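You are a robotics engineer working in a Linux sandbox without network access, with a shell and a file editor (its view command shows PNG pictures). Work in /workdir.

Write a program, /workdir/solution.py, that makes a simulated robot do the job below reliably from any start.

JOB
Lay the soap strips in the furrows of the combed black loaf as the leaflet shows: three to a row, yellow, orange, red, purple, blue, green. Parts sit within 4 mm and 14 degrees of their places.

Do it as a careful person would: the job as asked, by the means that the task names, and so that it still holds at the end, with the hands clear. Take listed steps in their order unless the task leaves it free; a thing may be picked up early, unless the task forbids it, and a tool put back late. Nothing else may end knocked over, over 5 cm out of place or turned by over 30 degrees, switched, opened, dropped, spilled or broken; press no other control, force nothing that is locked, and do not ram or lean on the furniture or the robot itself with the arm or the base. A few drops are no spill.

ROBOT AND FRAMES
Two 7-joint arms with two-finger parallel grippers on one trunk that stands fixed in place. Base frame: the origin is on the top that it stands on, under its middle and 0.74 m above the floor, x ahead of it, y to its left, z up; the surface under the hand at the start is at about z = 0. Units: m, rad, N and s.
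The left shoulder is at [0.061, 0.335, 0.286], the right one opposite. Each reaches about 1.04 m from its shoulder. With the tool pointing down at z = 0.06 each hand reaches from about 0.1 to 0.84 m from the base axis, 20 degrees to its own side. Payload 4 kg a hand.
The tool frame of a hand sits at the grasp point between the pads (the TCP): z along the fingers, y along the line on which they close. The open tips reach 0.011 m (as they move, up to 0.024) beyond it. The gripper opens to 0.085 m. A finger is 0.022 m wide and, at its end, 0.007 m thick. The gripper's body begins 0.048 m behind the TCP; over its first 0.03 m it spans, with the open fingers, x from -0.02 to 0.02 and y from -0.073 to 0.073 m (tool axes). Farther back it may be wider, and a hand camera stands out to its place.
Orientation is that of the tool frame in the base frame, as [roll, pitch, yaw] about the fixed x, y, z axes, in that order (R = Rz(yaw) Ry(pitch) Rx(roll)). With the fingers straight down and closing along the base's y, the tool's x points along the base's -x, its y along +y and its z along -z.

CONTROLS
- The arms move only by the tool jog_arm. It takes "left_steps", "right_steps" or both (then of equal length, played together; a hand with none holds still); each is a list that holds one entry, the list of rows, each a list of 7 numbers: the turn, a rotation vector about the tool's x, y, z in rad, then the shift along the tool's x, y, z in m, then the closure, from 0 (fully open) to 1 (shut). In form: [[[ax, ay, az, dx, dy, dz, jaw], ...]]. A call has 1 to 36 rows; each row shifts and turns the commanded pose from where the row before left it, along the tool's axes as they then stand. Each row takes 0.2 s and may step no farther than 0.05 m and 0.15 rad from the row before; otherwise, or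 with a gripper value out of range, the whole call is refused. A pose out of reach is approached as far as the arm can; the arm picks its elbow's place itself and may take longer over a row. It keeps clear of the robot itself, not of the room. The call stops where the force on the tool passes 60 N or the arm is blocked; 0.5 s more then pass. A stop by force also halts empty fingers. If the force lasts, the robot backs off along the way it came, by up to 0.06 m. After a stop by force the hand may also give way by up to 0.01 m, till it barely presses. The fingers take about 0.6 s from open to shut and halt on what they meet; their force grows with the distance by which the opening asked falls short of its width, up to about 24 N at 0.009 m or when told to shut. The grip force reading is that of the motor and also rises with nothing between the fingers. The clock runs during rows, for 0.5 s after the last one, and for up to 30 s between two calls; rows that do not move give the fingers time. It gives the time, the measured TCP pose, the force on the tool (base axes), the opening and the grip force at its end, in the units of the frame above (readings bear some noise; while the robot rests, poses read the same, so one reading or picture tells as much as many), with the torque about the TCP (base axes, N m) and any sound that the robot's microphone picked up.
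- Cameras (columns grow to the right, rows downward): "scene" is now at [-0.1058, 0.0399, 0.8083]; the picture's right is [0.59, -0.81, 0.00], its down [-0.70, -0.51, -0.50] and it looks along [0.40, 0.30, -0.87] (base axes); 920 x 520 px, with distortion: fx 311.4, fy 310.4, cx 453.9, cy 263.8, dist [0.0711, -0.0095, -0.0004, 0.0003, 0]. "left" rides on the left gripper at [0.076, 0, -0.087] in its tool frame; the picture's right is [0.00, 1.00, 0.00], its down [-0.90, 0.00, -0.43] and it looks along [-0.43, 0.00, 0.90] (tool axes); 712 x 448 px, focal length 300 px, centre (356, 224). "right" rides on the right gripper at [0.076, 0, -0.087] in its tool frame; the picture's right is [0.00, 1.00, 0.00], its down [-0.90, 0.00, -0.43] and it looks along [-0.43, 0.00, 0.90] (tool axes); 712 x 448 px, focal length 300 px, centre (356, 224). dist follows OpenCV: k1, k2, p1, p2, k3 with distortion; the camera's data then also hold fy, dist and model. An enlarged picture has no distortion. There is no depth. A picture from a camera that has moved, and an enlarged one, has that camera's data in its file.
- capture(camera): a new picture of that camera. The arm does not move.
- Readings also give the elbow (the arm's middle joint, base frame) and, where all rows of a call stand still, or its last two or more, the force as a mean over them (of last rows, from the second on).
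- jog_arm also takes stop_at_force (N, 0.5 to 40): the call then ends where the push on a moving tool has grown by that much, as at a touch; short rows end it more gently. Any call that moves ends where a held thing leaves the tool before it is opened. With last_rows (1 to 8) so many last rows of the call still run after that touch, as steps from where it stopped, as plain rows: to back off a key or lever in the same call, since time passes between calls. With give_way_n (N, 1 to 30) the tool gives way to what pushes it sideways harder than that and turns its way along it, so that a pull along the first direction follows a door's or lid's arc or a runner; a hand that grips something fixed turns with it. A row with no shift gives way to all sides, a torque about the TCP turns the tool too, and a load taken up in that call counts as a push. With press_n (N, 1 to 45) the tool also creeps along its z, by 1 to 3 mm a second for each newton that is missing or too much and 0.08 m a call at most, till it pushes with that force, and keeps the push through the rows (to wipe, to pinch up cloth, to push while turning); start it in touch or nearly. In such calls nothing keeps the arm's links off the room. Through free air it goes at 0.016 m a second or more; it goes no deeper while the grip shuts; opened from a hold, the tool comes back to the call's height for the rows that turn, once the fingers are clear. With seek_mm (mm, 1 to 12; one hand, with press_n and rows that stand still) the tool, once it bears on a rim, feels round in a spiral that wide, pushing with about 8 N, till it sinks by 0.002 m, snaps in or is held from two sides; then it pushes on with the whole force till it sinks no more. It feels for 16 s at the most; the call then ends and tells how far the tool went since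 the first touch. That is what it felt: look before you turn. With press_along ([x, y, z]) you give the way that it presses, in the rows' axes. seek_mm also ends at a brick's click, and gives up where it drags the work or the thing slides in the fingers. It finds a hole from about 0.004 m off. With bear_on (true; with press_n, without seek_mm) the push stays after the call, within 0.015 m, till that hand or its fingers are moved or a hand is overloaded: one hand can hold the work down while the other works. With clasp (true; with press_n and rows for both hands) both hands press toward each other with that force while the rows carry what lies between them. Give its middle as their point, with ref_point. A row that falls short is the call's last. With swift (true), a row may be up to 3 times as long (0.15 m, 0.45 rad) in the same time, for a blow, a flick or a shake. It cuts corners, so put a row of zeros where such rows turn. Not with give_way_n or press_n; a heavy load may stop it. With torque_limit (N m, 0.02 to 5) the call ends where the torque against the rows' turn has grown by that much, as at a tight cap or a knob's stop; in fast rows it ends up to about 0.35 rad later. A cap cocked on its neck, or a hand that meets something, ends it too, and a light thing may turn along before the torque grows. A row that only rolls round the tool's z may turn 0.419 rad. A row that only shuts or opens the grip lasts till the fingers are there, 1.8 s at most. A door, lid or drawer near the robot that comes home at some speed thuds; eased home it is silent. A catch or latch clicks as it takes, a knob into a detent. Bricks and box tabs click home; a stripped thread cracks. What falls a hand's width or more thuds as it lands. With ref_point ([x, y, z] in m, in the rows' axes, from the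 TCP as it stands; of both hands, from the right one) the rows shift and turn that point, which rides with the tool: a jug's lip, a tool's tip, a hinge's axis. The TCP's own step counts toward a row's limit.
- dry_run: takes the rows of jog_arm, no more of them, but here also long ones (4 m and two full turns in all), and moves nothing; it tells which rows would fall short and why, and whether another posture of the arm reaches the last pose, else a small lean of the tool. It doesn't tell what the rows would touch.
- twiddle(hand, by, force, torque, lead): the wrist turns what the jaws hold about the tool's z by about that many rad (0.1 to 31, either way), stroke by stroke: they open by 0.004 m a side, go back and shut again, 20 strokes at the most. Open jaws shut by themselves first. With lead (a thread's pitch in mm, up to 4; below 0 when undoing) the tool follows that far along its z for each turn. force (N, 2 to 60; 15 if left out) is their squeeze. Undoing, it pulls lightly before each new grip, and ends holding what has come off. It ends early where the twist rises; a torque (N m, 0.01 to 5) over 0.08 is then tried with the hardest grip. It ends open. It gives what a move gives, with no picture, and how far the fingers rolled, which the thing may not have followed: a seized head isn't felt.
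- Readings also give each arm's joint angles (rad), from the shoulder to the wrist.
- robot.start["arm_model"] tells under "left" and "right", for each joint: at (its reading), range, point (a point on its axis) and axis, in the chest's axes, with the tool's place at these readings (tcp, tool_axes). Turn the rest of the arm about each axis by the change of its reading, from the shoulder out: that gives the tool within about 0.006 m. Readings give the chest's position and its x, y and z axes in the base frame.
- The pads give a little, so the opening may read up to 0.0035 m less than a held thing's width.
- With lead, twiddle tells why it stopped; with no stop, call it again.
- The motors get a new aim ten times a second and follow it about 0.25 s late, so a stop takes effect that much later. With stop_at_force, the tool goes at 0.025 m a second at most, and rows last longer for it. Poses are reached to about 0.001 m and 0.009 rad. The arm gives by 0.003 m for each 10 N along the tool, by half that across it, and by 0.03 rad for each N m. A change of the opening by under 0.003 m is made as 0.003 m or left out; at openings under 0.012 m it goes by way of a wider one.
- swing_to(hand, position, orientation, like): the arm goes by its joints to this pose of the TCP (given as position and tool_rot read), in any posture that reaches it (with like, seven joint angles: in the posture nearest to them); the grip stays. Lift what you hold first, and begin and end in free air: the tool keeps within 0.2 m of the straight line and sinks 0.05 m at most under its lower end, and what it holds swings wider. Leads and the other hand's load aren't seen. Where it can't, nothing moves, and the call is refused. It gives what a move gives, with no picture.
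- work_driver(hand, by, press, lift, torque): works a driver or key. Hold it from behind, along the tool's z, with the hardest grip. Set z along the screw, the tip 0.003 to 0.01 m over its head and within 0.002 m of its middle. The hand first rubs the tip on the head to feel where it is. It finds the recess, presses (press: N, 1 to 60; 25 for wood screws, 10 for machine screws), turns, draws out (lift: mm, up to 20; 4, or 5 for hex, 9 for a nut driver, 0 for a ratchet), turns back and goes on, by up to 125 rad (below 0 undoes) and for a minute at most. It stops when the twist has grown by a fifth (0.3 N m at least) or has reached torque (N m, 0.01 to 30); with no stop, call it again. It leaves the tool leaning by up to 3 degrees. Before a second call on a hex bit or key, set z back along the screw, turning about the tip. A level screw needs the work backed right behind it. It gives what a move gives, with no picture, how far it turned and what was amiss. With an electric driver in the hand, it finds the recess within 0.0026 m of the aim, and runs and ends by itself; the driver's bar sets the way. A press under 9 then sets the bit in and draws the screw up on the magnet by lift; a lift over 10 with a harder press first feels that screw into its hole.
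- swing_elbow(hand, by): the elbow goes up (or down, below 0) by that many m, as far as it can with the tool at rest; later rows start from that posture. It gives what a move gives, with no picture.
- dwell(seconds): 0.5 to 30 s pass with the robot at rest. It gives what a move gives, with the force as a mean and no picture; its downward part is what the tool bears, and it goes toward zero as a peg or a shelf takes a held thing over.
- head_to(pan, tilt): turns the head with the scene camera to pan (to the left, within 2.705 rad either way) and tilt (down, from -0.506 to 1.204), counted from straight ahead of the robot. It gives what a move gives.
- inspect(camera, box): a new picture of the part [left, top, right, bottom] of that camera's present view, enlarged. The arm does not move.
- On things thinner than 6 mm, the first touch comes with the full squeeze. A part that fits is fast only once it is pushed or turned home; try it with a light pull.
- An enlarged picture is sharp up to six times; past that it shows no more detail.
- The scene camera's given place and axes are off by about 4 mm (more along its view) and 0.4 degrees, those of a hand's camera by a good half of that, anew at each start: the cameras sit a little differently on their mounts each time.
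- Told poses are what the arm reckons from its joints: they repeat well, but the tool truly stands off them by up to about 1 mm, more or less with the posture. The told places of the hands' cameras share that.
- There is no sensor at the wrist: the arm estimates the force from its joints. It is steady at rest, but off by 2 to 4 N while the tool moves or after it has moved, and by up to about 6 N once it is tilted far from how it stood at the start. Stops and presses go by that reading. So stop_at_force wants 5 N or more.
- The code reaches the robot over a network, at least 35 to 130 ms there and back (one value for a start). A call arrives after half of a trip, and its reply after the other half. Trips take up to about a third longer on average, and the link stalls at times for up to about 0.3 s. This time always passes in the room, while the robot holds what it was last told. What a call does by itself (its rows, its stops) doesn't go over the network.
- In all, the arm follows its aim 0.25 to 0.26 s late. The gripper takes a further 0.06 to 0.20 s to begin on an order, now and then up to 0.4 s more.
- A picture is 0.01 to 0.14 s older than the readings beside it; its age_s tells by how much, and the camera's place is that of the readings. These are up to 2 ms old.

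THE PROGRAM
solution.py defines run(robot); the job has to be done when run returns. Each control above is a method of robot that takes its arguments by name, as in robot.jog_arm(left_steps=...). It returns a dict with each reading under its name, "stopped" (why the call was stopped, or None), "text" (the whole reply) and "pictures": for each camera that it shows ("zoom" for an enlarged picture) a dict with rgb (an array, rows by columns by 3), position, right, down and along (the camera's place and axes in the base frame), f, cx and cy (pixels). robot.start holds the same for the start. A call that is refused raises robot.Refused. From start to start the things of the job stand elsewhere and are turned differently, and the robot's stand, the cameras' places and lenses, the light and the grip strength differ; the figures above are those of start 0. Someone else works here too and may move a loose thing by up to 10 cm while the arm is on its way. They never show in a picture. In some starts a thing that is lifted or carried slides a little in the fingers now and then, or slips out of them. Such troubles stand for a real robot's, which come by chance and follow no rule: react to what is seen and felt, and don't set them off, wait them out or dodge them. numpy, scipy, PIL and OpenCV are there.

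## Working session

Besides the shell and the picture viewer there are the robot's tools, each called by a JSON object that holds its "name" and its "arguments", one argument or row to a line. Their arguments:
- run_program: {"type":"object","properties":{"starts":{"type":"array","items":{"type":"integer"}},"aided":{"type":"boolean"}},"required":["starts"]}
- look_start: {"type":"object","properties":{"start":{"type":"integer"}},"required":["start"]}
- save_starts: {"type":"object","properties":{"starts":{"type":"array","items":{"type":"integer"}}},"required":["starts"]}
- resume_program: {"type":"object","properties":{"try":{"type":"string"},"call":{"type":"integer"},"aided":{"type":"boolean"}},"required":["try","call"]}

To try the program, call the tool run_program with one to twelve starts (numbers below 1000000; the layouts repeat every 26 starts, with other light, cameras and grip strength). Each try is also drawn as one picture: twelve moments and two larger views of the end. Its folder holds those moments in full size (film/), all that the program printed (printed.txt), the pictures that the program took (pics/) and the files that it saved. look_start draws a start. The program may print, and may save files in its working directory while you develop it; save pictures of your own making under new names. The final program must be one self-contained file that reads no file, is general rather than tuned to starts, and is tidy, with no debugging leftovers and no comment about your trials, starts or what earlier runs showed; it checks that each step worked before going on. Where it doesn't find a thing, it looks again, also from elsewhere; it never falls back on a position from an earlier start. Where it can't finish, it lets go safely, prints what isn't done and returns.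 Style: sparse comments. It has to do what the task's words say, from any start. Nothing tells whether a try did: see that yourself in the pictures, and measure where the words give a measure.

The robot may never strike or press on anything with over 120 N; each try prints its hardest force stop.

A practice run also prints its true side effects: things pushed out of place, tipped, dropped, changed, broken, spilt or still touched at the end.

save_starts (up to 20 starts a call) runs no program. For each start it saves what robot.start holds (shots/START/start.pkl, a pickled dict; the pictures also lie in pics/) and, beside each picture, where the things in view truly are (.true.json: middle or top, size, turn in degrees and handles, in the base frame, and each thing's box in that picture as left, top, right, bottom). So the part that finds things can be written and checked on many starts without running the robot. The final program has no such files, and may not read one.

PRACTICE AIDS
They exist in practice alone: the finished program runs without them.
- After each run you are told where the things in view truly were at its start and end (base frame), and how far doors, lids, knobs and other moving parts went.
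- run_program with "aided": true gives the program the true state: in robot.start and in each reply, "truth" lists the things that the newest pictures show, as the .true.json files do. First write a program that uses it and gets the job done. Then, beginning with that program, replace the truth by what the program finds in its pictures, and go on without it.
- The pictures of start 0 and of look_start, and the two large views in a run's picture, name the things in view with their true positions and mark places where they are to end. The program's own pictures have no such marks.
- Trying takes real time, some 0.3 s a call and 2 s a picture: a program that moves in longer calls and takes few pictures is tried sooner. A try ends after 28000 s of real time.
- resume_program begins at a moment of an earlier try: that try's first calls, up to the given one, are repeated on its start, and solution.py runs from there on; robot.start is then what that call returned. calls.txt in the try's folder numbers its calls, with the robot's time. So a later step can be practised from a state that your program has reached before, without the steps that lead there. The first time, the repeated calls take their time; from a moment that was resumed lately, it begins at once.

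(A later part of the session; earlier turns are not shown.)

```bash
cd /workdir && cat src/c_arm.py && cat src/dev.py
```

```text
# ---------------------------------------------------------------- arms

class Arm:
    def __init__(self, robot, side):
        self.robot, self.side = robot, side
        start, model = robot.start, robot.start['arm_model'][side]
        chest = np.eye(4)
        chest[:3] = np.array([*start['chest axes'], start['chest position']]).T
        self.zero, self.pivots = np.array(model['at']), apply(chest, model['point'])
        axes = np.array(model['axis']) @ chest[:3, :3].T
        self.axes = axes / np.linalg.norm(axes, axis=1, keepdims=True)
        self.tool = np.eye(4)
        self.tool[:3, :3] = Rotation.from_matrix(chest[:3, :3] @ np.array(model['tool_axes']).T).as_matrix()
        self.tool[:3, 3] = apply(chest, [model['tcp']])[0]
        self.base = self.pivots[0, :2]
        self.column = Solid(frame(*self.base), 0, 0, 0, 0, 0, 0.29, 0.048)
        self.read(start)
        self.camera = inv(self.pose) @ camera_pose(start['pictures'][side])
        self.opening = min(self.width, SPAN)
        self.mount, self.cast, self.calibrated = np.zeros(6), None, False
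        self.parked, self.held, self.load = False, None, None

    def read(self, reply):
        self.pose = frame(*reply[self.side + '_position'], *reply[self.side + '_tool_rot'][::-1])
        self.q = np.array(reply[self.side + '_joint angles'])
        self.width = reply[self.side + '_grip_width']
        return reply

    def forward(self, q):
        """Tool poses, joint points and joint axes for rows of joint angles."""
        R, t = np.tile(np.eye(3), (len(q), 1, 1)), np.zeros((len(q), 3))
        points, axes = [], []
        for pivot, axis, angle in zip(self.pivots, self.axes, (q - self.zero).T[..., None, None]):
            points.append(R @ pivot + t)
            axes.append(R @ axis)
            K = np.cross(np.eye(3), axis)
            R = R @ (np.eye(3) + np.sin(angle) * K + (1 - np.cos(angle)) * K @ K)
            t = points[-1] - R @ pivot
        T = np.tile(np.eye(4), (len(q), 1, 1))
        T[:, :3, :3], T[:, :3, 3] = R, t
        return T @ self.tool, np.stack(points, 1), np.stack(axes, 1)

    def solve(self, poses, seed=None, slack=0.0):
        """Elbow-up joint angles for the poses, and whether they keep off the limits."""
        if seed is None:
            wrist = poses[:, :2, 3] - 0.31 * poses[:, :2, 2] - self.base
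            q = np.tile([0, 0.5, 0, 1.5, 0, 1.1, 0], (len(poses), 1))
            q[:, 0] = np.arctan2(wrist[:, 1], wrist[:, 0]) * self.axes[0, 2]
        else:
            q = np.array(np.broadcast_to(seed, (len(poses), 7)))
        free, miss = [0, 1, 3, 4, 5, 6], np.ones(len(poses))
        for _ in range(20):
            rest = np.flatnonzero(miss > 1e-4)
            if not len(rest):
                break
            T, points, axes = self.forward(q[rest])
            error = np.c_[poses[rest, :3, 3] - T[:, :3, 3],
                          0.3 * turns(poses[rest, :3, :3] @ T[:, :3, :3].swapaxes(1, 2))]
            J = np.concatenate([np.cross(axes, T[:, None, :3, 3] - points), 0.3 * axes], 2)[:, free]
            step = np.linalg.solve(J @ J.swapaxes(1, 2) + 1e-5 * np.eye(6), J @ error[..., None])[..., 0]
            q[np.ix_(rest, free)] += step / np.maximum(1, np.abs(step).max(1, keepdims=True) / 0.6)
            miss[rest] = np.linalg.norm(error, axis=1)
        if seed is None:
            q = (q + np.pi) % (2 * np.pi) - np.pi
        return q, (miss < 1e-3) & ((q + slack > (-2.7, -1, -1, 0.35, -2.0, 0.2, -3.4))
                                   & (q - slack < (2.7, 1.7, 1, 2.47, 2.0, 1.98, 3.4))).all(1)

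    def room(self, poses, solids, opening, load=None, q=None):
        """Clearance of the hand, of a strip in it, and, given joint angles, of the links."""
        points, radii = hand_balls(opening)
        if load is not None:
            points, radii = np.vstack([points, apply(load, SPINE)]), np.r_[radii, np.full(len(SPINE), WIDTH / 2)]
        placed = apply(poses, points)
        least = clearance(placed, radii, solids)
        least[(placed[..., 2] - 1.3 * radii * (radii > WIDTH)).min(1) < 0.0015] = -0.01
        if q is not None:
            least = np.minimum(least, clearance(self.links(q)[:, 2:], 0.052, solids))
        return least

    def links(self, q):
        """Points along the upper arm and the forearm."""
        joints = self.forward(q)[1]
        return np.stack([joints[:, a] + t * (joints[:, b] - joints[:, a])
                         for a, b, ts in ((1, 3, (0, 0.3, 0.6, 0.8)), (3, 5, np.linspace(0, 1, 7))) for t in ts], 1)

    def body(self, radius=0.055):
        shoulder, elbow, wrist = self.forward(self.q[None])[1][0, [1, 3, 5]]
        return [capsule(shoulder, elbow, radius), capsule(elbow, wrist, radius),
                capsule(wrist, apply(self.pose, [(0, 0, -0.11)])[0], radius),
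                Solid(self.pose, -0.025, 0.1, -0.065, 0.065, -0.18, -0.05),
                Solid(self.pose, -0.05, 0.05, -0.03, 0.03, -0.05, 0.03)]

    def effort(self, q, start=None):
        return (np.abs(q - (self.q if start is None else start)) * (1.5, 1.5, 0, 1, 1, 1, 1)).max(-1)

    def swing(self, q0, q1):
        q = np.linspace(q0, q1, 2 + int(np.abs(q1 - q0).max() / 0.006))
        return self.forward(q)[0], q

    def route(self, goal, q_goal, solids):
        """Legs of a free way to the goal: straight up, round by the joints, straight down."""
        opening = max(self.opening, self.width)
        ends = self.room(np.stack([self.pose, goal]), solids, opening, self.held).min()
        inward = np.r_[self.base - self.pose[:2, 3], 0]
        for height, back, tuck in ((0, 0, 0), (0.17, 0, 0), (0.21, 0, 0), (0.19, 0.2, 0), (0.27, 0, 0), (0.27, 0.3, 0),
                                   (0.27, 0, 1), (0.36, 0, 0), (0.36, 0.3, 1), (0.36, 0, 1)):
            a, b = (raised(T, max(0, height - T[2, 3])) for T in (self.pose, goal))
            a = shifted(a, back * inward)
            (qa, qb), solved = self.solve(np.stack([a, b]), np.stack([self.q, q_goal]), np.inf)
            tucked = [np.array([q[0], 0.15, 0, 1.9, 0, 1.09, q[6]]) for q in (qa, qb)] * tuck
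            stops = [qa, *tucked, qb]
            path, q = (np.concatenate(part) for part in zip(*map(self.swing, stops, stops[1:])))
            t = np.linspace(0, 1, len(path))[:, None]
            path = shifted(path, (1 - t) * (a - path[0])[:3, 3] + t * (b - path[-1])[:3, 3])
            path[0], path[-1] = a, b
            some = thinned(path, 0.012, 0.08)
            if not solved.all() or self.room(path[some], solids, opening, self.held, q[some]).min() < 0.018:
                continue
            legs = [line(self.pose, a), path, line(b, goal)]
            if min(self.room(leg[::3], solids, opening, self.held).min() for leg in legs[::2]) >= min(ends - 0.002, 0.006):
                yield [leg for leg in legs if leg is path or len(leg) > 2]

    def rows(self, legs, step, turn):
        jaw = float(np.clip(1 - self.opening / SPAN, 0, 1))
        rows, last = [], self.pose
        for leg in legs:
            for pose in leg[thinned(leg, step, turn)[1:]]:
                change, last = inv(last) @ pose, pose
                rows.append([*map(float, turns(change[:3, :3])), *map(float, change[:3, 3]), jaw])
            rows.append([0.0] * 6 + [jaw])
        return rows

    def can(self, legs):
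        for coarse in (1, 1.5, 2, 3, 5, 8):
            rows = self.rows(legs, 0.04 * coarse, 0.125 * coarse)
            if len(rows) <= 36:
                try:
                    return 'fall short' not in self.robot.dry_run(**{self.side + '_steps': [rows]})['text']
                except self.robot.Refused:
                    break
        return False

    def jog(self, rows, **options):
        self.parked = False
        for i in range(0, len(rows), 36):
            reply = self.read(self.robot.jog_arm(**{self.side + '_steps': [rows[i:i + 36]]}, **options))
            if reply['stopped']:
                raise Trouble(f'{self.side} arm {reply["stopped"]}')
            if self.held is not None and self.width < 0.006:
                raise Trouble(f'the strip has slipped from the {self.side} hand')

    def follow(self, legs, step=0.04, **options):
        self.jog(self.rows(legs, step, 0.125), **options)
        if np.linalg.norm((self.pose - legs[-1][-1])[:3, 3]) > 0.004:
            self.grip(self.opening)
        if np.linalg.norm((self.pose - legs[-1][-1])[:3, 3]) > 0.008:
            raise Trouble(f'{self.side} arm fell short')

    def move(self, goal, step=0.025, **options):
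        self.follow([line(self.pose, goal)], step, **options)

    def settle(self, goal, within=0.0006):
        for _ in range(3):
            if np.abs((self.pose - goal)[:3, 3]).max() < within:
                break
            self.move(goal)

    def grip(self, opening):
        self.opening = opening
        self.jog(self.rows([self.pose[None]] * 2, 1, 1))

    def close_up(self, view, points):
        pixels = view.project(points)
        size = (view.width, view.height)
        return self.view([*(pixels.min(0) - 8).clip(0, size), *(pixels.max(0) + 8).clip(0, size)])

    def view(self, box=None):
        if box is None:
            picture = self.robot.capture(camera=self.side)['pictures'][self.side]
            self.pose = camera_pose(picture) @ inv(self.camera)
        else:
            picture = self.robot.inspect(camera=self.side, box=[int(b) for b in box])['pictures']['zoom']
        view = View(picture, self.pose, self.mount, self.width)
        if self.cast is None:
            self.cast = view.cast()
        view.balance(self.cast)
        return view

import time as _time, traceback as _tb
np.set_printoptions(precision=4, suppress=True, linewidth=200)
CAP = 1300
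class Proxy:
    def __init__(s, r):
        s.r, s.start, s.Refused, s.n, s.clock, s.truth = r, r.start, r.Refused, 0, 0, r.start.get('truth')
        s.counts = {}
    def __getattr__(s, name):
        def call(**k):
            s.n += 1; s.counts[name] = s.counts.get(name, 0) + 1
            if s.clock > CAP or s.n > 2 * CAP: raise KeyboardInterrupt
            rep = getattr(s.r, name)(**k)
            s.clock = rep.get('clock', s.clock)
            if rep.get('truth'): s.truth = rep['truth']
            if name == 'dry_run' and 'fall short' in rep['text']: log('   dry:', rep['text'][:230].replace('\n', ' '))
            if name != 'dry_run' and 'out of reach' in rep['text']: log('   REACH', [l[:260] for l in rep['text'].split('\n') if 'out of reach' in l], [a.q for a in JOB.arms])
            if rep.get('stopped'): log('   STOP', rep['stopped'])
            for l in rep['text'].split('\n'):
                if 'sound' in l.lower() or 'heard' in l.lower(): log('   SOUND', l[:200])
            return rep
        return call
PX = None
import pickle as _pk, builtins as _b
LOG = open('log.txt', 'w'); VIEWS = []; JOB = None
def log(*a): _b.print(f'[{PX.n:4d} {PX.clock:6.1f}]', *a, file=LOG, flush=True)
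def print(*a):
    log('PRINT', *a)
    if str(a[0]).startswith(('not done', 'Traceback')): _b.print(*a)
_init = Job.__init__
def init(self, robot):
    global JOB
    JOB = self; _init(self, robot)
Job.__init__ = init
_view = Arm.view
def view(self, box=None):
    v = _view(self, box)
    VIEWS.append(dict(n=PX.n, side=self.side, pose=self.pose, mount=self.mount, width=self.width, cast=self.cast, mould=JOB.mould, bench=JOB.bench,
                      laid=set(JOB.laid), held=self.held, truth=things(), box=box, strips=[(s.colour, s.pose) for s in JOB.strips]))
    return v
Arm.view = view
_ends = strip_ends
def strip_ends(view, colour, pose):
    r = _ends(view, colour, pose); log('    ends', np.round(np.array(r) * 1000, 1)); return r
def near(colour, pose, d=.03):
    T = [t for t in things() if t['name'].startswith(colour) and np.linalg.norm(t['centre'][:2] - pose[:2, 3]) < d]
    if not T: return ''
    t = min(T, key=lambda t: np.linalg.norm(t['centre'][:2] - pose[:2, 3]))
    return f"true {np.round((t['centre'][:2] - pose[:2,3])*1000,1)} z {t['centre'][2]} yaw {t['yaw']} tilt {t.get('tilt')}"
_posture = posture
def posture(view, colour, pose):
    r = _posture(view, colour, pose); log('  POSTURE', r.upright, r.on_side, near(colour, pose)); return r
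_astray = find_astray
def find_astray(views, colour, mould, seats):
    r = _astray(views, colour, mould, seats)
    log('  ASTRAY', colour, None if r is None else ((inv(mould) @ r)[:3, 3], np.degrees(heading(r)).round(), near(colour, r))); return r
def desc(x):
    if isinstance(x, Strip): return f'{x.colour}({x.pose[0,3]:.3f},{x.pose[1,3]:.3f},{np.degrees(heading(x.pose)):.0f})'
    if isinstance(x, Arm): return x.side
    if isinstance(x, SimpleNamespace):
        if hasattr(x, 'grip'): return f'<{x.arm.side} direct={getattr(x,"direct",None)} gap={getattr(x,"gap",0)*1000:.0f} w={getattr(x,"width",0):.4f} at={x.grip[0,3]:.3f} p={np.degrees(np.arcsin(x.grip[0,2])):.0f} r={np.degrees(np.arcsin(x.grip[1,2])):.0f}>'
        return '<..>'
    if isinstance(x, (tuple, bool, str, int, type(None))): return str(x)
    return type(x).__name__
def traced(cls, name, after=None):
    f = getattr(cls, name)
    def g(self, *a, **k):
        log(name, *map(desc, a))
        try: r = f(self, *a, **k)
        except Trouble as t:
            log(' ', name, 'TROUBLE', t); raise
        if after: after(self, r, *a)
        return r
    setattr(cls, name, g)
def things():
    t = PX.truth or []
    return [x for x in (t['things'] if isinstance(t, dict) else t) if 'strip' in x['name']]
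def _cal(job, r, arm): log('  mould', job.mould[:2, 3], np.degrees(heading(job.mould)).round(2), 'mount', arm.mount, 'cast', arm.cast, 'views', len(r))
def _sur(job, r, *a): log('  known', len(job.strips), 'seen', job.seen.mean().round(2), r, *map(desc, job.strips))
def _pick(job, r, *a): log('  ->', desc(r), '' if r is None else f'held {r.arm.held[:2,3]} q {r.arm.q}')
for n in ('drag', 'set_down', 'recover', 'look_at', 'park', 'refind_mould', 'swing', 'turn_over', 'tidy_loaf', 'shove', 'retrieve', 'forget', 'rake'): traced(Job, n)
traced(Job, 'calibrate', _cal); traced(Job, 'pick', _pick)
traced(Job, 'lay', lambda job, r, *a: None if r else log('  -> REFUSED'))
_survey = Job.survey
def survey(self, enough):
    if enough(): return True
    log('survey'); r = _survey(self, enough); _sur(self, r); return r
Job.survey = survey
_sw = Job.seat_well
def seat_well(self, arm, slot, seat):
    r = _sw(self, arm, slot, seat); log('  judge', slot, r, near(colour_of(slot), seat, .04)); return r
Job.seat_well = seat_well
_attempt = Job.attempt
def attempt(self, step, *args):
    def guarded(*a):
        try: return step(*a)
        except Trouble: raise
        except Exception: log('BUG', _tb.format_exc()[-700:]); raise
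    return _attempt(self, guarded, *args)
Job.attempt = attempt
_run = run
def run(robot):
    global PX
    PX = Proxy(robot)
    try: _run(PX)
    except KeyboardInterrupt: print('not done: CAP')
    except Exception: log(_tb.format_exc()); print('Traceback', _tb.format_exc()[-300:])
    log('END', PX.counts, 'cpu', round(_time.process_time()))
    _pk.dump(VIEWS, open('views.pkl', 'wb'))
```

```bash
cd /workdir && sed -n 1,450p src/d_job.py
```

```text
# ---------------------------------------------------------------- the job

def tool_at(tips):
    """Tool poses, fingers down, from frames at the fingertips."""
    return tips @ DOWN @ frame(z=-TIP)


def grip_table(offsets, pitches, rolls):
    """Grips in a strip's frame, the strip as it then sits in the tool, and what each costs."""
    offset, pitch, roll, flip = grid(offsets, deg(pitches), deg(rolls), (0, np.pi))
    z = np.maximum(GRIP_Z, 0.003 + 0.009 * np.sin(abs(pitch)) + (OPEN / 2 + 0.0076) * np.sin(abs(roll)))
    grips, level = (tool_at(frame(offset, 0, z, pitch=pitch, roll=r) @ frame(yaw=flip)) for r in (roll, 0))
    return grips, inv(level), 40 * abs(offset) + 3 * abs(pitch) + 6 * abs(roll)


UPRIGHT_GRIPS = grip_table((0, -0.012, 0.012, -0.023, 0.023), (0,), (0, -5, 5, -10, 10))
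LEANING_GRIPS = grip_table((0, -0.016, 0.016, -0.032, 0.032), (-12, 12, -24, 24, -36, 36, -48, 48), (0, -8, 8))
PLAIN_GRIPS = grip_table((0,), (0,), (0,))
END_GRIPS = grip_table((0, -0.03, 0.03), (0, -24, 24, -42, 42), (0,))
RAKE_GRIPS = [np.concatenate(pair) for pair in zip(*(grip_table((-0.033 * s,), (-51 * s,), (0,)) for s in (1, -1)))]

SLOTS = list(itertools.product(range(6), range(3)))


def colour_of(slot):
    return list(COLOURS)[slot[0]]


class Strip:
    def __init__(self, colour, tumbled):
        self.colour, self.tumbled = colour, tumbled
        self.pose, self.scale, self.whole = None, np.inf, False
        self.stamp, self.checked, self.failures = -1, False, 0


class Job:
    def __init__(self, robot):
        self.robot = robot
        self.arms = [Arm(robot, 'left'), Arm(robot, 'right')]
        self.mould = self.bench = None
        self.strips, self.laid, self.placers = [], set(), []
        self.tumbled = set()   # colours whose latest strip to leave a hand may lie the wrong way up
        self.cells = self.seen = self.weights = None
        self.outlooks, self.pictures = {}, 0
        self.falls, self.steps, self.searches, self.regrips = [], 0, 0, 0

    @property
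    def wary(self):
        """Whether a hold that cannot be measured well is still worth a new grip."""
        return self.regrips < 3

    # -- the room

    def fixtures(self):
        solids = MAST + [arm.column for arm in self.arms]
        if self.mould is None:
            return solids + [Solid(frame(), 0.1, 1, -1.2, 1.2, 0, 0.12), Solid(frame(), -1, 1, -0.68, -2, 0, 2)]
        solids += mould_solids(self.mould) + bench_solids(self.bench)
        if self.laid:
            solids.append(Solid(self.mould, -0.043, 0.043, -0.146, 0.146, 0, FLOOR_Z + HEIGHT))
        return solids

    def solids(self, without=None):
        return self.fixtures() + [strip_solid(s.pose) for s in self.strips if s is not without]

    def seat(self, slot, mould=None):
        return (self.mould if mould is None else mould) @ frame(FURROWS[slot[0]], SEATS[slot[1]], FLOOR_Z, np.pi / 2)

    # -- getting about

    def other(self, arm):
        return self.arms[arm is self.arms[0]]

    def travel(self, arm, goal, q, then=()):
        """Take a hand to the goal, if it can get there and on through the legs in then."""
        if not self.other(arm).parked:
            self.park(self.other(arm))
        return self.go(arm, goal, q, then)

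    def go(self, arm, goal, q, then=()):
        for legs in itertools.islice(arm.route(goal, q, self.solids() + self.other(arm).body(0.03)), 5):
            if arm.can(legs + list(then)):
                arm.follow(legs)
                return True
        return False

    def park(self, arm):
        x, out, z, yaw = grid((0.16, 0.26), (0.46, 0.34, 0.22), (0.33, 0.4), deg(np.arange(0, 360, 30)))
        poses = frame(x, arm.base[1] + out * np.sign(arm.base[1]), z, yaw) @ DOWN
        q, ok = arm.solve(poses)
        ok &= arm.room(poses, self.fixtures(), SPAN, q=q) > 0.025
        order = np.argsort(arm.effort(q) + 0.3 * abs(q[:, 6]) - 8 * out + 99 * ~ok)
        if not any(self.go(arm, poses[i], q[i]) for i in order[:4]):
            with suppress(Trouble):
                arm.move(raised(arm.pose, max(0, 0.26 - arm.pose[2, 3])))
            self.swing(arm, poses[order[0]], q[order[0]])
        arm.parked = True

    def swing(self, arm, pose, q):
        try:
            arm.read(self.robot.swing_to(
                hand=arm.side, position=pose[:3, 3].tolist(), like=q.tolist(),
                orientation=Rotation.from_matrix(pose[:3, :3]).as_euler('xyz').tolist()))
        except self.robot.Refused as refusal:
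            raise Trouble(f'{arm.side} arm cannot swing: {refusal}')

    def switch_cost(self, arm):
        return 0.0 if self.other(arm).parked else 2.0

    # -- the mould

    def find_mould(self):
        picture = self.robot.start['pictures']['scene']
        for pan in (0.0, 0.6, -0.6, 0.3, None):
            score, pose = spot_mould(View(picture), (0.42, 0.0), (0.22, 0.75), deg(np.arange(-30, 31, 2)))
            if score > 1.3:
                self.mould = self.bench = pose
                break
            if pan is None:
                raise Trouble('the loaf was not found')
            for arm in self.arms:
                if not arm.parked:
                    self.park(arm)
            self.robot.head_to(pan=pan, tilt=1.05)
            picture = self.robot.capture(camera='scene')['pictures']['scene']
        corners, self.placers = np.stack([self.seat(slot) for slot in itertools.product((0, 5), (0, 2))]), []
        for arm in sorted(self.arms, key=lambda arm: np.linalg.norm(arm.base - pose[:2, 3])):
            ok = [arm.solve(tool_at(raised(corners @ turn, z)))[1] for turn in (np.eye(4), FLIP) for z in (0.01, 0.1)]
            if np.all(np.reshape(ok, (2, 2, 4)).all(1).any(0)):
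                self.placers.append(arm)
        if not self.placers:
            raise Trouble('the loaf is out of reach')
        views = self.calibrate(self.placers[0])
        self.bench = self.mould
        x, y = grid(np.arange(-0.45, 0.31, 0.03), np.arange(-0.57, 0.58, 0.03))
        cells = apply(self.bench, np.c_[x, y, np.full(len(x), 0.012)])
        free = clearance(cells[:, None], 0, self.fixtures()) > 0.008
        self.cells, self.seen = cells[free], np.zeros(free.sum(), bool)
        self.weights = np.where((np.hypot(x, y) < 0.42) & (x < 0.17) & (abs(y) < 0.37), 1, 0.1)[free]
        for view in views:
            self.take_stock(self.placers[0], view)

    def calibrate(self, arm):
        """Measure the mould and this hand's camera against each other, from several sides."""
        x, y, z, yaw = np.array([(0.0, 0.05, 0.26, -90), (-0.02, -0.08, 0.18, 90), (0.0, -0.05, 0.26, 90),
                                 (0.02, 0.08, 0.18, -90), (-0.04, 0.0, 0.24, 180), (0.04, 0.0, 0.3, 20)]).T
        poses = self.mould @ frame(x, y, z, deg(yaw)) @ DOWN
        q, ok = arm.solve(poses)
        order = [i for i in np.argsort(q[:, 6] * -np.sign(arm.q[6] or 1)) if ok[i]]
        views = [arm.view() for i in order if self.travel(arm, poses[i], q[i])]
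        if len(views) < 3:
            raise Trouble(f'the {arm.side} hand cannot look round the loaf')
        arm.cast = np.median([view.cast() for view in views], 0)
        widest = max(views, key=lambda view: view.shows(apply(self.mould, RIM_POINTS)).sum())
        _, rough = spot_mould(widest, self.mould[:2, 3], (0.025, 0.025), heading(self.mould) + deg(np.arange(-3, 4)))
        mould, mount, _, agree = fit_rim(views, rough, np.zeros(6), (0.007, 0.004, 0.002))
        if agree < 0.5:
            raise Trouble('the rim of the mould could not be measured')
        self.mould, arm.mount, arm.calibrated = mould, mount, True
        for view in views:
            view.balance(arm.cast)
        return views

    def check_mould(self, arm, view):
        """The mould's pose as this picture has it; it is looked for anew if it has gone."""
        mould, _, expected, agree = fit_rim([view], self.mould, windows=(0.004 if arm.calibrated else 0.007, 0.002))
        if expected > 80 and agree < 0.2:
            self.refind_mould(arm)
            raise Trouble('the mould was not where it had been')
        return mould

    def refind_mould(self, arm):
        arm.move(raised(arm.pose, max(0, 0.24 - arm.pose[2, 3])))
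        for arm in [arm] if arm.held is not None else self.placers:
            for z, yaw in ((0.33, 180), (0.33, 90), (0.33, -90), (0.33, 20)):
                pose = self.mould @ frame(z=z, yaw=deg(yaw)) @ frame(0.04) @ DOWN
                (q,), (ok,) = arm.solve(pose[None])
                if not (ok and self.travel(arm, pose, q)):
                    continue
                view = arm.view()
                _, rough = spot_mould(view, self.mould[:2, 3], (0.12, 0.12), heading(self.mould) + deg(np.arange(-40, 41, 2)))
                mould, _, expected, agree = fit_rim([view], rough)
                if expected > 100 and agree > 0.6:
                    self.mould, self.outlooks = mould, {}
                    return

    # -- the strips on the bench

    def observe(self, arm):
        view = arm.view()
        self.check_mould(arm, view)
        self.take_stock(arm, view)
        return view

    def take_stock(self, arm, view):
        self.pictures += 1
        screens = self.fixtures() + self.other(arm).body()
        if arm.held is not None:
            screens.append(strip_solid(arm.pose @ arm.held))
        hidden = view.hidden(screens, HEIGHT / 2)
        self.seen |= view.shows(self.cells, screens, 20) & (np.linalg.norm(self.cells - view.eye, axis=1) < 0.55)
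        for fit in sorted(find_strips(view, hidden, self.tumbled), key=lambda fit: -fit.shown):
            known = [s for s in self.strips if s.colour == fit.colour and apart(s.pose, fit.pose)[0] < 0.025]
            strip = min(known, key=lambda s: apart(s.pose, fit.pose)[0], default=Strip(fit.colour, fit.colour in self.tumbled))
            if strip.stamp == self.pictures:
                continue
            if not known:
                self.strips.append(strip)
            strip.stamp = self.pictures
            changed = known and fit.whole and (np.array(apart(strip.pose, fit.pose)) > (0.008, 0.1)).any()
            close = fit.scale < 0.0011 and (fit.whole or strip.failures > 1 and fit.shown > 0.5)
            if changed or close or (fit.whole, -fit.scale) >= (strip.whole, -strip.scale):
                turned = known and np.cos(heading(strip.pose) - heading(fit.pose)) < 0
                strip.pose = fit.pose @ FLIP if turned else fit.pose
                strip.scale, strip.whole, strip.checked = fit.scale, fit.whole, close
        for strip in list(self.strips):
            spine = apply(strip.pose, SPINE)
            if strip.stamp != self.pictures and view.shows(spine).all() and np.linalg.norm(spine[5] - view.eye) < 0.5:
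                if not (view.silhouette(apply(strip.pose, SHAPE), 3) & hidden).any():
                    self.forget(strip)

    def forget(self, strip):
        self.strips.remove(strip)
        self.doubt(strip.pose, 0.16)

    def doubt(self, pose, radius):
        self.seen &= np.linalg.norm(self.cells[:, :2] - pose[:2, 3], axis=1) > radius
        self.outlooks = {}

    def outlook(self, arm, points, spacing, heights):
        """Tool poses round some points, and which of the points the camera would see from each."""
        low, high = points[:, :2].min(0) - 0.1, points[:, :2].max(0) + 0.1
        x, y, z, yaw, pitch = grid(np.arange(low[0], high[0], spacing), np.arange(low[1], high[1], spacing),
                                   heights, deg(np.arange(0, 360, 45)) + heading(self.bench), deg((0, 25, -20)))
        poses = frame(x, y, z, yaw, pitch) @ DOWN @ frame(*-CAMERA[:3, 3])
        local = apply(inv(poses @ CAMERA), points)
        a, b, c = local.transpose(2, 0, 1)
        span = np.linalg.norm(local, axis=-1)
        shown = (abs(a) < c) & (b > -0.64 * c) & (b < 0.06 * c) & (span < np.minimum(0.53, 1.6 * z[:, None]))
        keep = np.flatnonzero(shown.any(1) & (np.hypot(x - arm.base[0], y - arm.base[1]) < 0.85))
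        q, ok = arm.solve(poses[keep])
        keep, q = keep[ok], q[ok]
        i, j = np.nonzero(shown[keep])
        eyes = np.c_[x, y, z][keep][i]
        for s in self.fixtures():
            clear = ~s.blocks(eyes, points[j] - eyes, 0.006)
            i, j, eyes = i[clear], j[clear], eyes[clear]
        shown = np.zeros((len(keep), len(points)), bool)
        shown[i, j] = True
        return SimpleNamespace(arm=arm, poses=poses[keep], q=q, shown=shown, span=span[keep].mean(1))

    def look_from_best(self, outlooks, merits):
        """The picture from the best viewpoint that can be reached; those tried are struck off."""
        merit, which, index = (np.concatenate(part) for part in zip(
            *[(m, np.full(len(m), k), np.arange(len(m))) for k, m in enumerate(merits)]))
        refusals = 0
        for n in np.argsort(-merit)[:150]:
            o, i = outlooks[which[n]], index[n]
            if merit[n] <= 0 or refusals > 10:
                break
            o.shown[i] = False
            if o.arm.room(o.poses[i, None], self.solids(), OPEN, o.arm.held, o.q[i, None])[0] > 0.025:
                o.arm.opening = OPEN if o.arm.held is None else 0.0
                if self.travel(o.arm, o.poses[i], o.q[i]):
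                    return self.observe(o.arm)
                refusals += 1
        return None

    def look_at(self, strip, arm):
        points = apply(strip.pose, SHAPE[[0, 8, 16, 24, 4, 12, 20, 28]])
        outlooks = [self.outlook(a, points, 0.045, (0.2, 0.27)) for a in (arm, self.other(arm))]
        jitter = np.random.default_rng(self.pictures)
        self.look_from_best(outlooks, [
            o.shown.mean(1) ** 8 / (o.arm.effort(o.q) + 15 * o.span + self.switch_cost(o.arm) + 4 * (o.arm is not arm)
                                    + min(strip.failures, 3) * jitter.random(len(o.q))) for o in outlooks])
        strip.failures += not strip.checked

    def missing(self, colour):
        return 3 - sum(colour_of(slot) == colour for slot in self.laid) - sum(s.colour == colour for s in self.strips)

    def look_further(self):
        """Look at a part of the bench that has not been seen; whether there was one."""
        arms = [arm for arm in self.arms if arm.held is not None] or self.arms
        for arm in arms:
            if arm not in self.outlooks:
                self.outlooks[arm] = self.outlook(arm, self.cells, 0.1, (0.28, 0.38))
        outlooks = [self.outlooks[arm] for arm in arms]
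        gains = [o.shown @ (self.weights * ~self.seen) for o in outlooks]
        return self.look_from_best(outlooks, [(gain > 0.25) * gain / (2 + o.arm.effort(o.q) + self.switch_cost(o.arm))
                                              for o, gain in zip(outlooks, gains)]) is not None

    def survey(self, enough):
        for _ in range(16):
            if enough() or not self.look_further():
                break
        return enough()

    # -- choosing what to do

    def grips(self, pose, arms, table, solids, margin=MARGIN):
        """Grips of a table that fit a strip at this pose, cheapest first."""
        options = []
        for arm in arms:
            poses = pose @ table[0]
            q, ok = arm.solve(poses)
            which = np.flatnonzero(ok)
            room = arm.room(poses[which], solids, OPEN, q=q[which]) if len(which) else []
            for i, gap in zip(which, room):
                if gap >= margin:
                    cost = table[2][i] + 200 * max(0, 0.014 - gap) + 0.5 * arm.effort(q[i]) + self.switch_cost(arm)
                    options.append(SimpleNamespace(arm=arm, grip=table[0][i], held=table[1][i], q=q[i], gap=gap,
                                                   cost=cost + 3 * max(0, abs(q[i, 6]) - 2.5) + 3 * max(0, 0.4 - q[i, 5])))
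        return sorted(options, key=lambda option: option.cost)

    def way_out(self, option, pose, solids):
        """Find the straight way by which the hand comes to a grip and leaves with the strip."""
        arm, at = option.arm, pose @ option.grip
        lying = clearance(apply(pose, SPINE)[None], WIDTH / 2, solids)[0]
        back = -at[:3, 2]
        for away in (back, np.array([0, 0, 1.0]), (back + [0, 0, 1]) / 2):
            hover = shifted(at, 0.09 * away)
            (q,), (ok,) = arm.solve(hover[None])
            way = line(at, hover)[::3]
            if (ok and abs(q - option.q).max() < 1 and arm.room(way, solids, OPEN).min() >= MARGIN
                    and clearance(apply(way @ inv(option.grip), SPINE), WIDTH / 2, solids).min() >= min(0.003, lying - 0.0005)):
                option.away, option.hover, option.q_hover = 0.09 * away, hover, q
                return True
        return False

    def options(self, strip, lay=True, tables=(UPRIGHT_GRIPS, LEANING_GRIPS), arms=None):
        """Workable grips on a strip, cheapest first; those marked direct can lay it at once."""
        solids = self.solids(without=strip)
        for table in tables:
            options = self.grips(strip.pose, arms or self.arms, table, solids)
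            for option in options:
                option.level = lay and option.grip[2, 2] < -0.9999
                option.direct = option.level and option.arm in self.placers
                option.cost += 6 * (not option.direct) + 2 * strip.failures
            jitter = np.random.default_rng(strip.failures).random(len(options)) * 2 * min(strip.failures, 4)
            for i in np.argsort([option.cost for option in options] + jitter)[:60]:
                if self.way_out(options[i], strip.pose, solids):
                    yield options[i]

    def can_grip(self, pose, arms, table, solids, margin):
        return any(self.way_out(option, pose, solids) for option in self.grips(pose, arms, table, solids, margin)[:6])

    # -- handling a strip

    def screened(self, strip, tool):
        eye = (tool @ CAMERA)[:3, 3]
        return any(s.blocks(eye, apply(strip.pose, SHAPE) - eye, 0.005).any() for s in self.fixtures())

    def lower(self, arm, goal, away, guarded):
        """Go down a straight way, feeling for contact over the last part."""
        if guarded < away[2]:
            arm.move(shifted(goal, away * guarded / away[2]))
        arm.move(goal, 0.01, stop_at_force=10)

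    def close_on(self, arm, strip, held):
        arm.grip(0.0)
        if not 0.0105 < arm.width < 0.018:
            raise Trouble(f'the fingers found no {strip.colour} strip between them')
        arm.held, arm.load = held if held[0, 0] > 0 else held @ FLIP, strip

    def release(self, arm, opening, away):
        arm.held = None
        self.tumbled = self.tumbled - {arm.load.colour} | ({arm.load.colour} if arm.load.tumbled else set())
        arm.grip(opening)
        arm.move(shifted(arm.pose, away))

    def pick(self, strip, lay=True, **which):
        """Take up a strip. Returns the grip used, or None if things have to be planned anew."""
        for option in itertools.islice(self.options(strip, lay, **which), 14):
            arm, screened = option.arm, self.screened(strip, option.hover)
            if screened and not strip.checked:
                return self.look_at(strip, arm)
            arm.opening = OPEN
            if self.travel(arm, option.hover, option.q_hover, [line(option.hover, strip.pose @ option.grip)]):
                break
        else:
            strip.failures += not lay
            return self.drag(strip) if lay else None
        planned, view = strip.pose, self.observe(arm)
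        if strip not in self.strips or (np.array(apart(planned, strip.pose)) > (0.006, 0.09)).any():
            return None
        if not strip.checked:
            return self.look_at(strip, arm)
        option.posture = None
        if strip.tumbled and option.level and not screened:
            option.posture = posture(arm.close_up(view, apply(strip.pose, SHAPE)), strip.colour, strip.pose)
        goal, solids = strip.pose @ option.grip, self.solids(without=strip)
        gap = arm.room(line(goal, shifted(goal, option.away))[::3], solids, OPEN).min()
        strip.failures += 1
        if gap < MARGIN - 0.001:
            return None
        for other in self.strips:
            other.checked = False
        if gap < 0.012:
            arm.move(shifted(goal, option.away))
        self.lower(arm, goal, option.away, 0.02 if gap > 0.012 else 0.07)
        arm.settle(goal, 0.0008)
        self.close_on(arm, strip, option.held)
        self.strips.remove(strip)
        option.width = arm.width
        if arm.width > 0.0138:
            strip.tumbled = True
        elif option.posture and option.posture.upright:
            strip.tumbled = False
        option.direct = option.direct and not strip.tumbled and self.measure_hold(arm)
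        arm.move(shifted(arm.pose, option.away))
        return option

    def measure_hold(self, arm):
        """Measure how the strip sits in the fingers, still on the bench; whether it can be laid so."""
        view, lying = arm.view(), arm.pose @ arm.held
        lying[2, 3] = 0
        mask = view.mask(arm.load.colour) & view.silhouette(apply(lying, SHAPE * (1.2, 1.4, 1)))
        front, rear = strip_ends(view, arm.load.colour, lying)
        if mask.sum() < 300 or not abs(front - rear) < 0.003:
            return not self.wary
        fit = fit_strip([Outline(view, mask, np.zeros_like(mask), lying)], lying)
        arm.held = inv(arm.pose) @ lying @ frame((front + rear) / 2, (inv(lying) @ fit.pose)[1, 3])
        return True

    def check_hold(self, arm, view, width):
        """Follow a slide of the strip along the fingers; whether it is still held well enough to lay."""
        along = slide(view, arm.load.colour, arm.pose @ arm.held)
        if abs(along) > 0.0012:
            arm.held = arm.held @ frame(along)
        return abs(arm.width - width) < 0.0006 and not (self.wary and np.isnan(along))

    def turn_over(self, option):
        """Give the held strip a quarter turn toward upright, and put it down."""
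        arm = option.arm
        taker = self.hand_over(arm, np.sign(option.posture.top @ (arm.pose @ arm.held)[:3, 1]))
        taker.load.tumbled = not (option.posture.on_side and 0.014 < option.width < 0.0151)
        self.set_down(taker)

    def hand_over(self, arm, side):
        """Pass the held strip to the other hand, which comes at it from this side (+1 or -1 along its y)."""
        taker, solids = self.other(arm), self.solids()
        turned = arm.held @ frame(z=WIDTH / 2, roll=-side * np.pi / 2) @ frame(z=-HEIGHT / 2)
        spots = self.cells[self.weights == 1][::3]
        spots = spots[clearance(spots[:, None], 0, mould_solids(self.mould), 0.1) > 0.08]
        spot, z, yaw, lean = grid(np.arange(len(spots)), (0.1, 0.17, 0.24), deg(np.arange(0, 360, 30)), deg((30, 45, 60)))
        gives = frame(*spots[spot, :2].T, z, yaw, roll=side * lean) @ inv(arm.held)
        q, ok = arm.solve(gives)
        gives, q, z = gives[ok], q[ok], z[ok]
        gripped = inv(arm.held)[0, 3]
```

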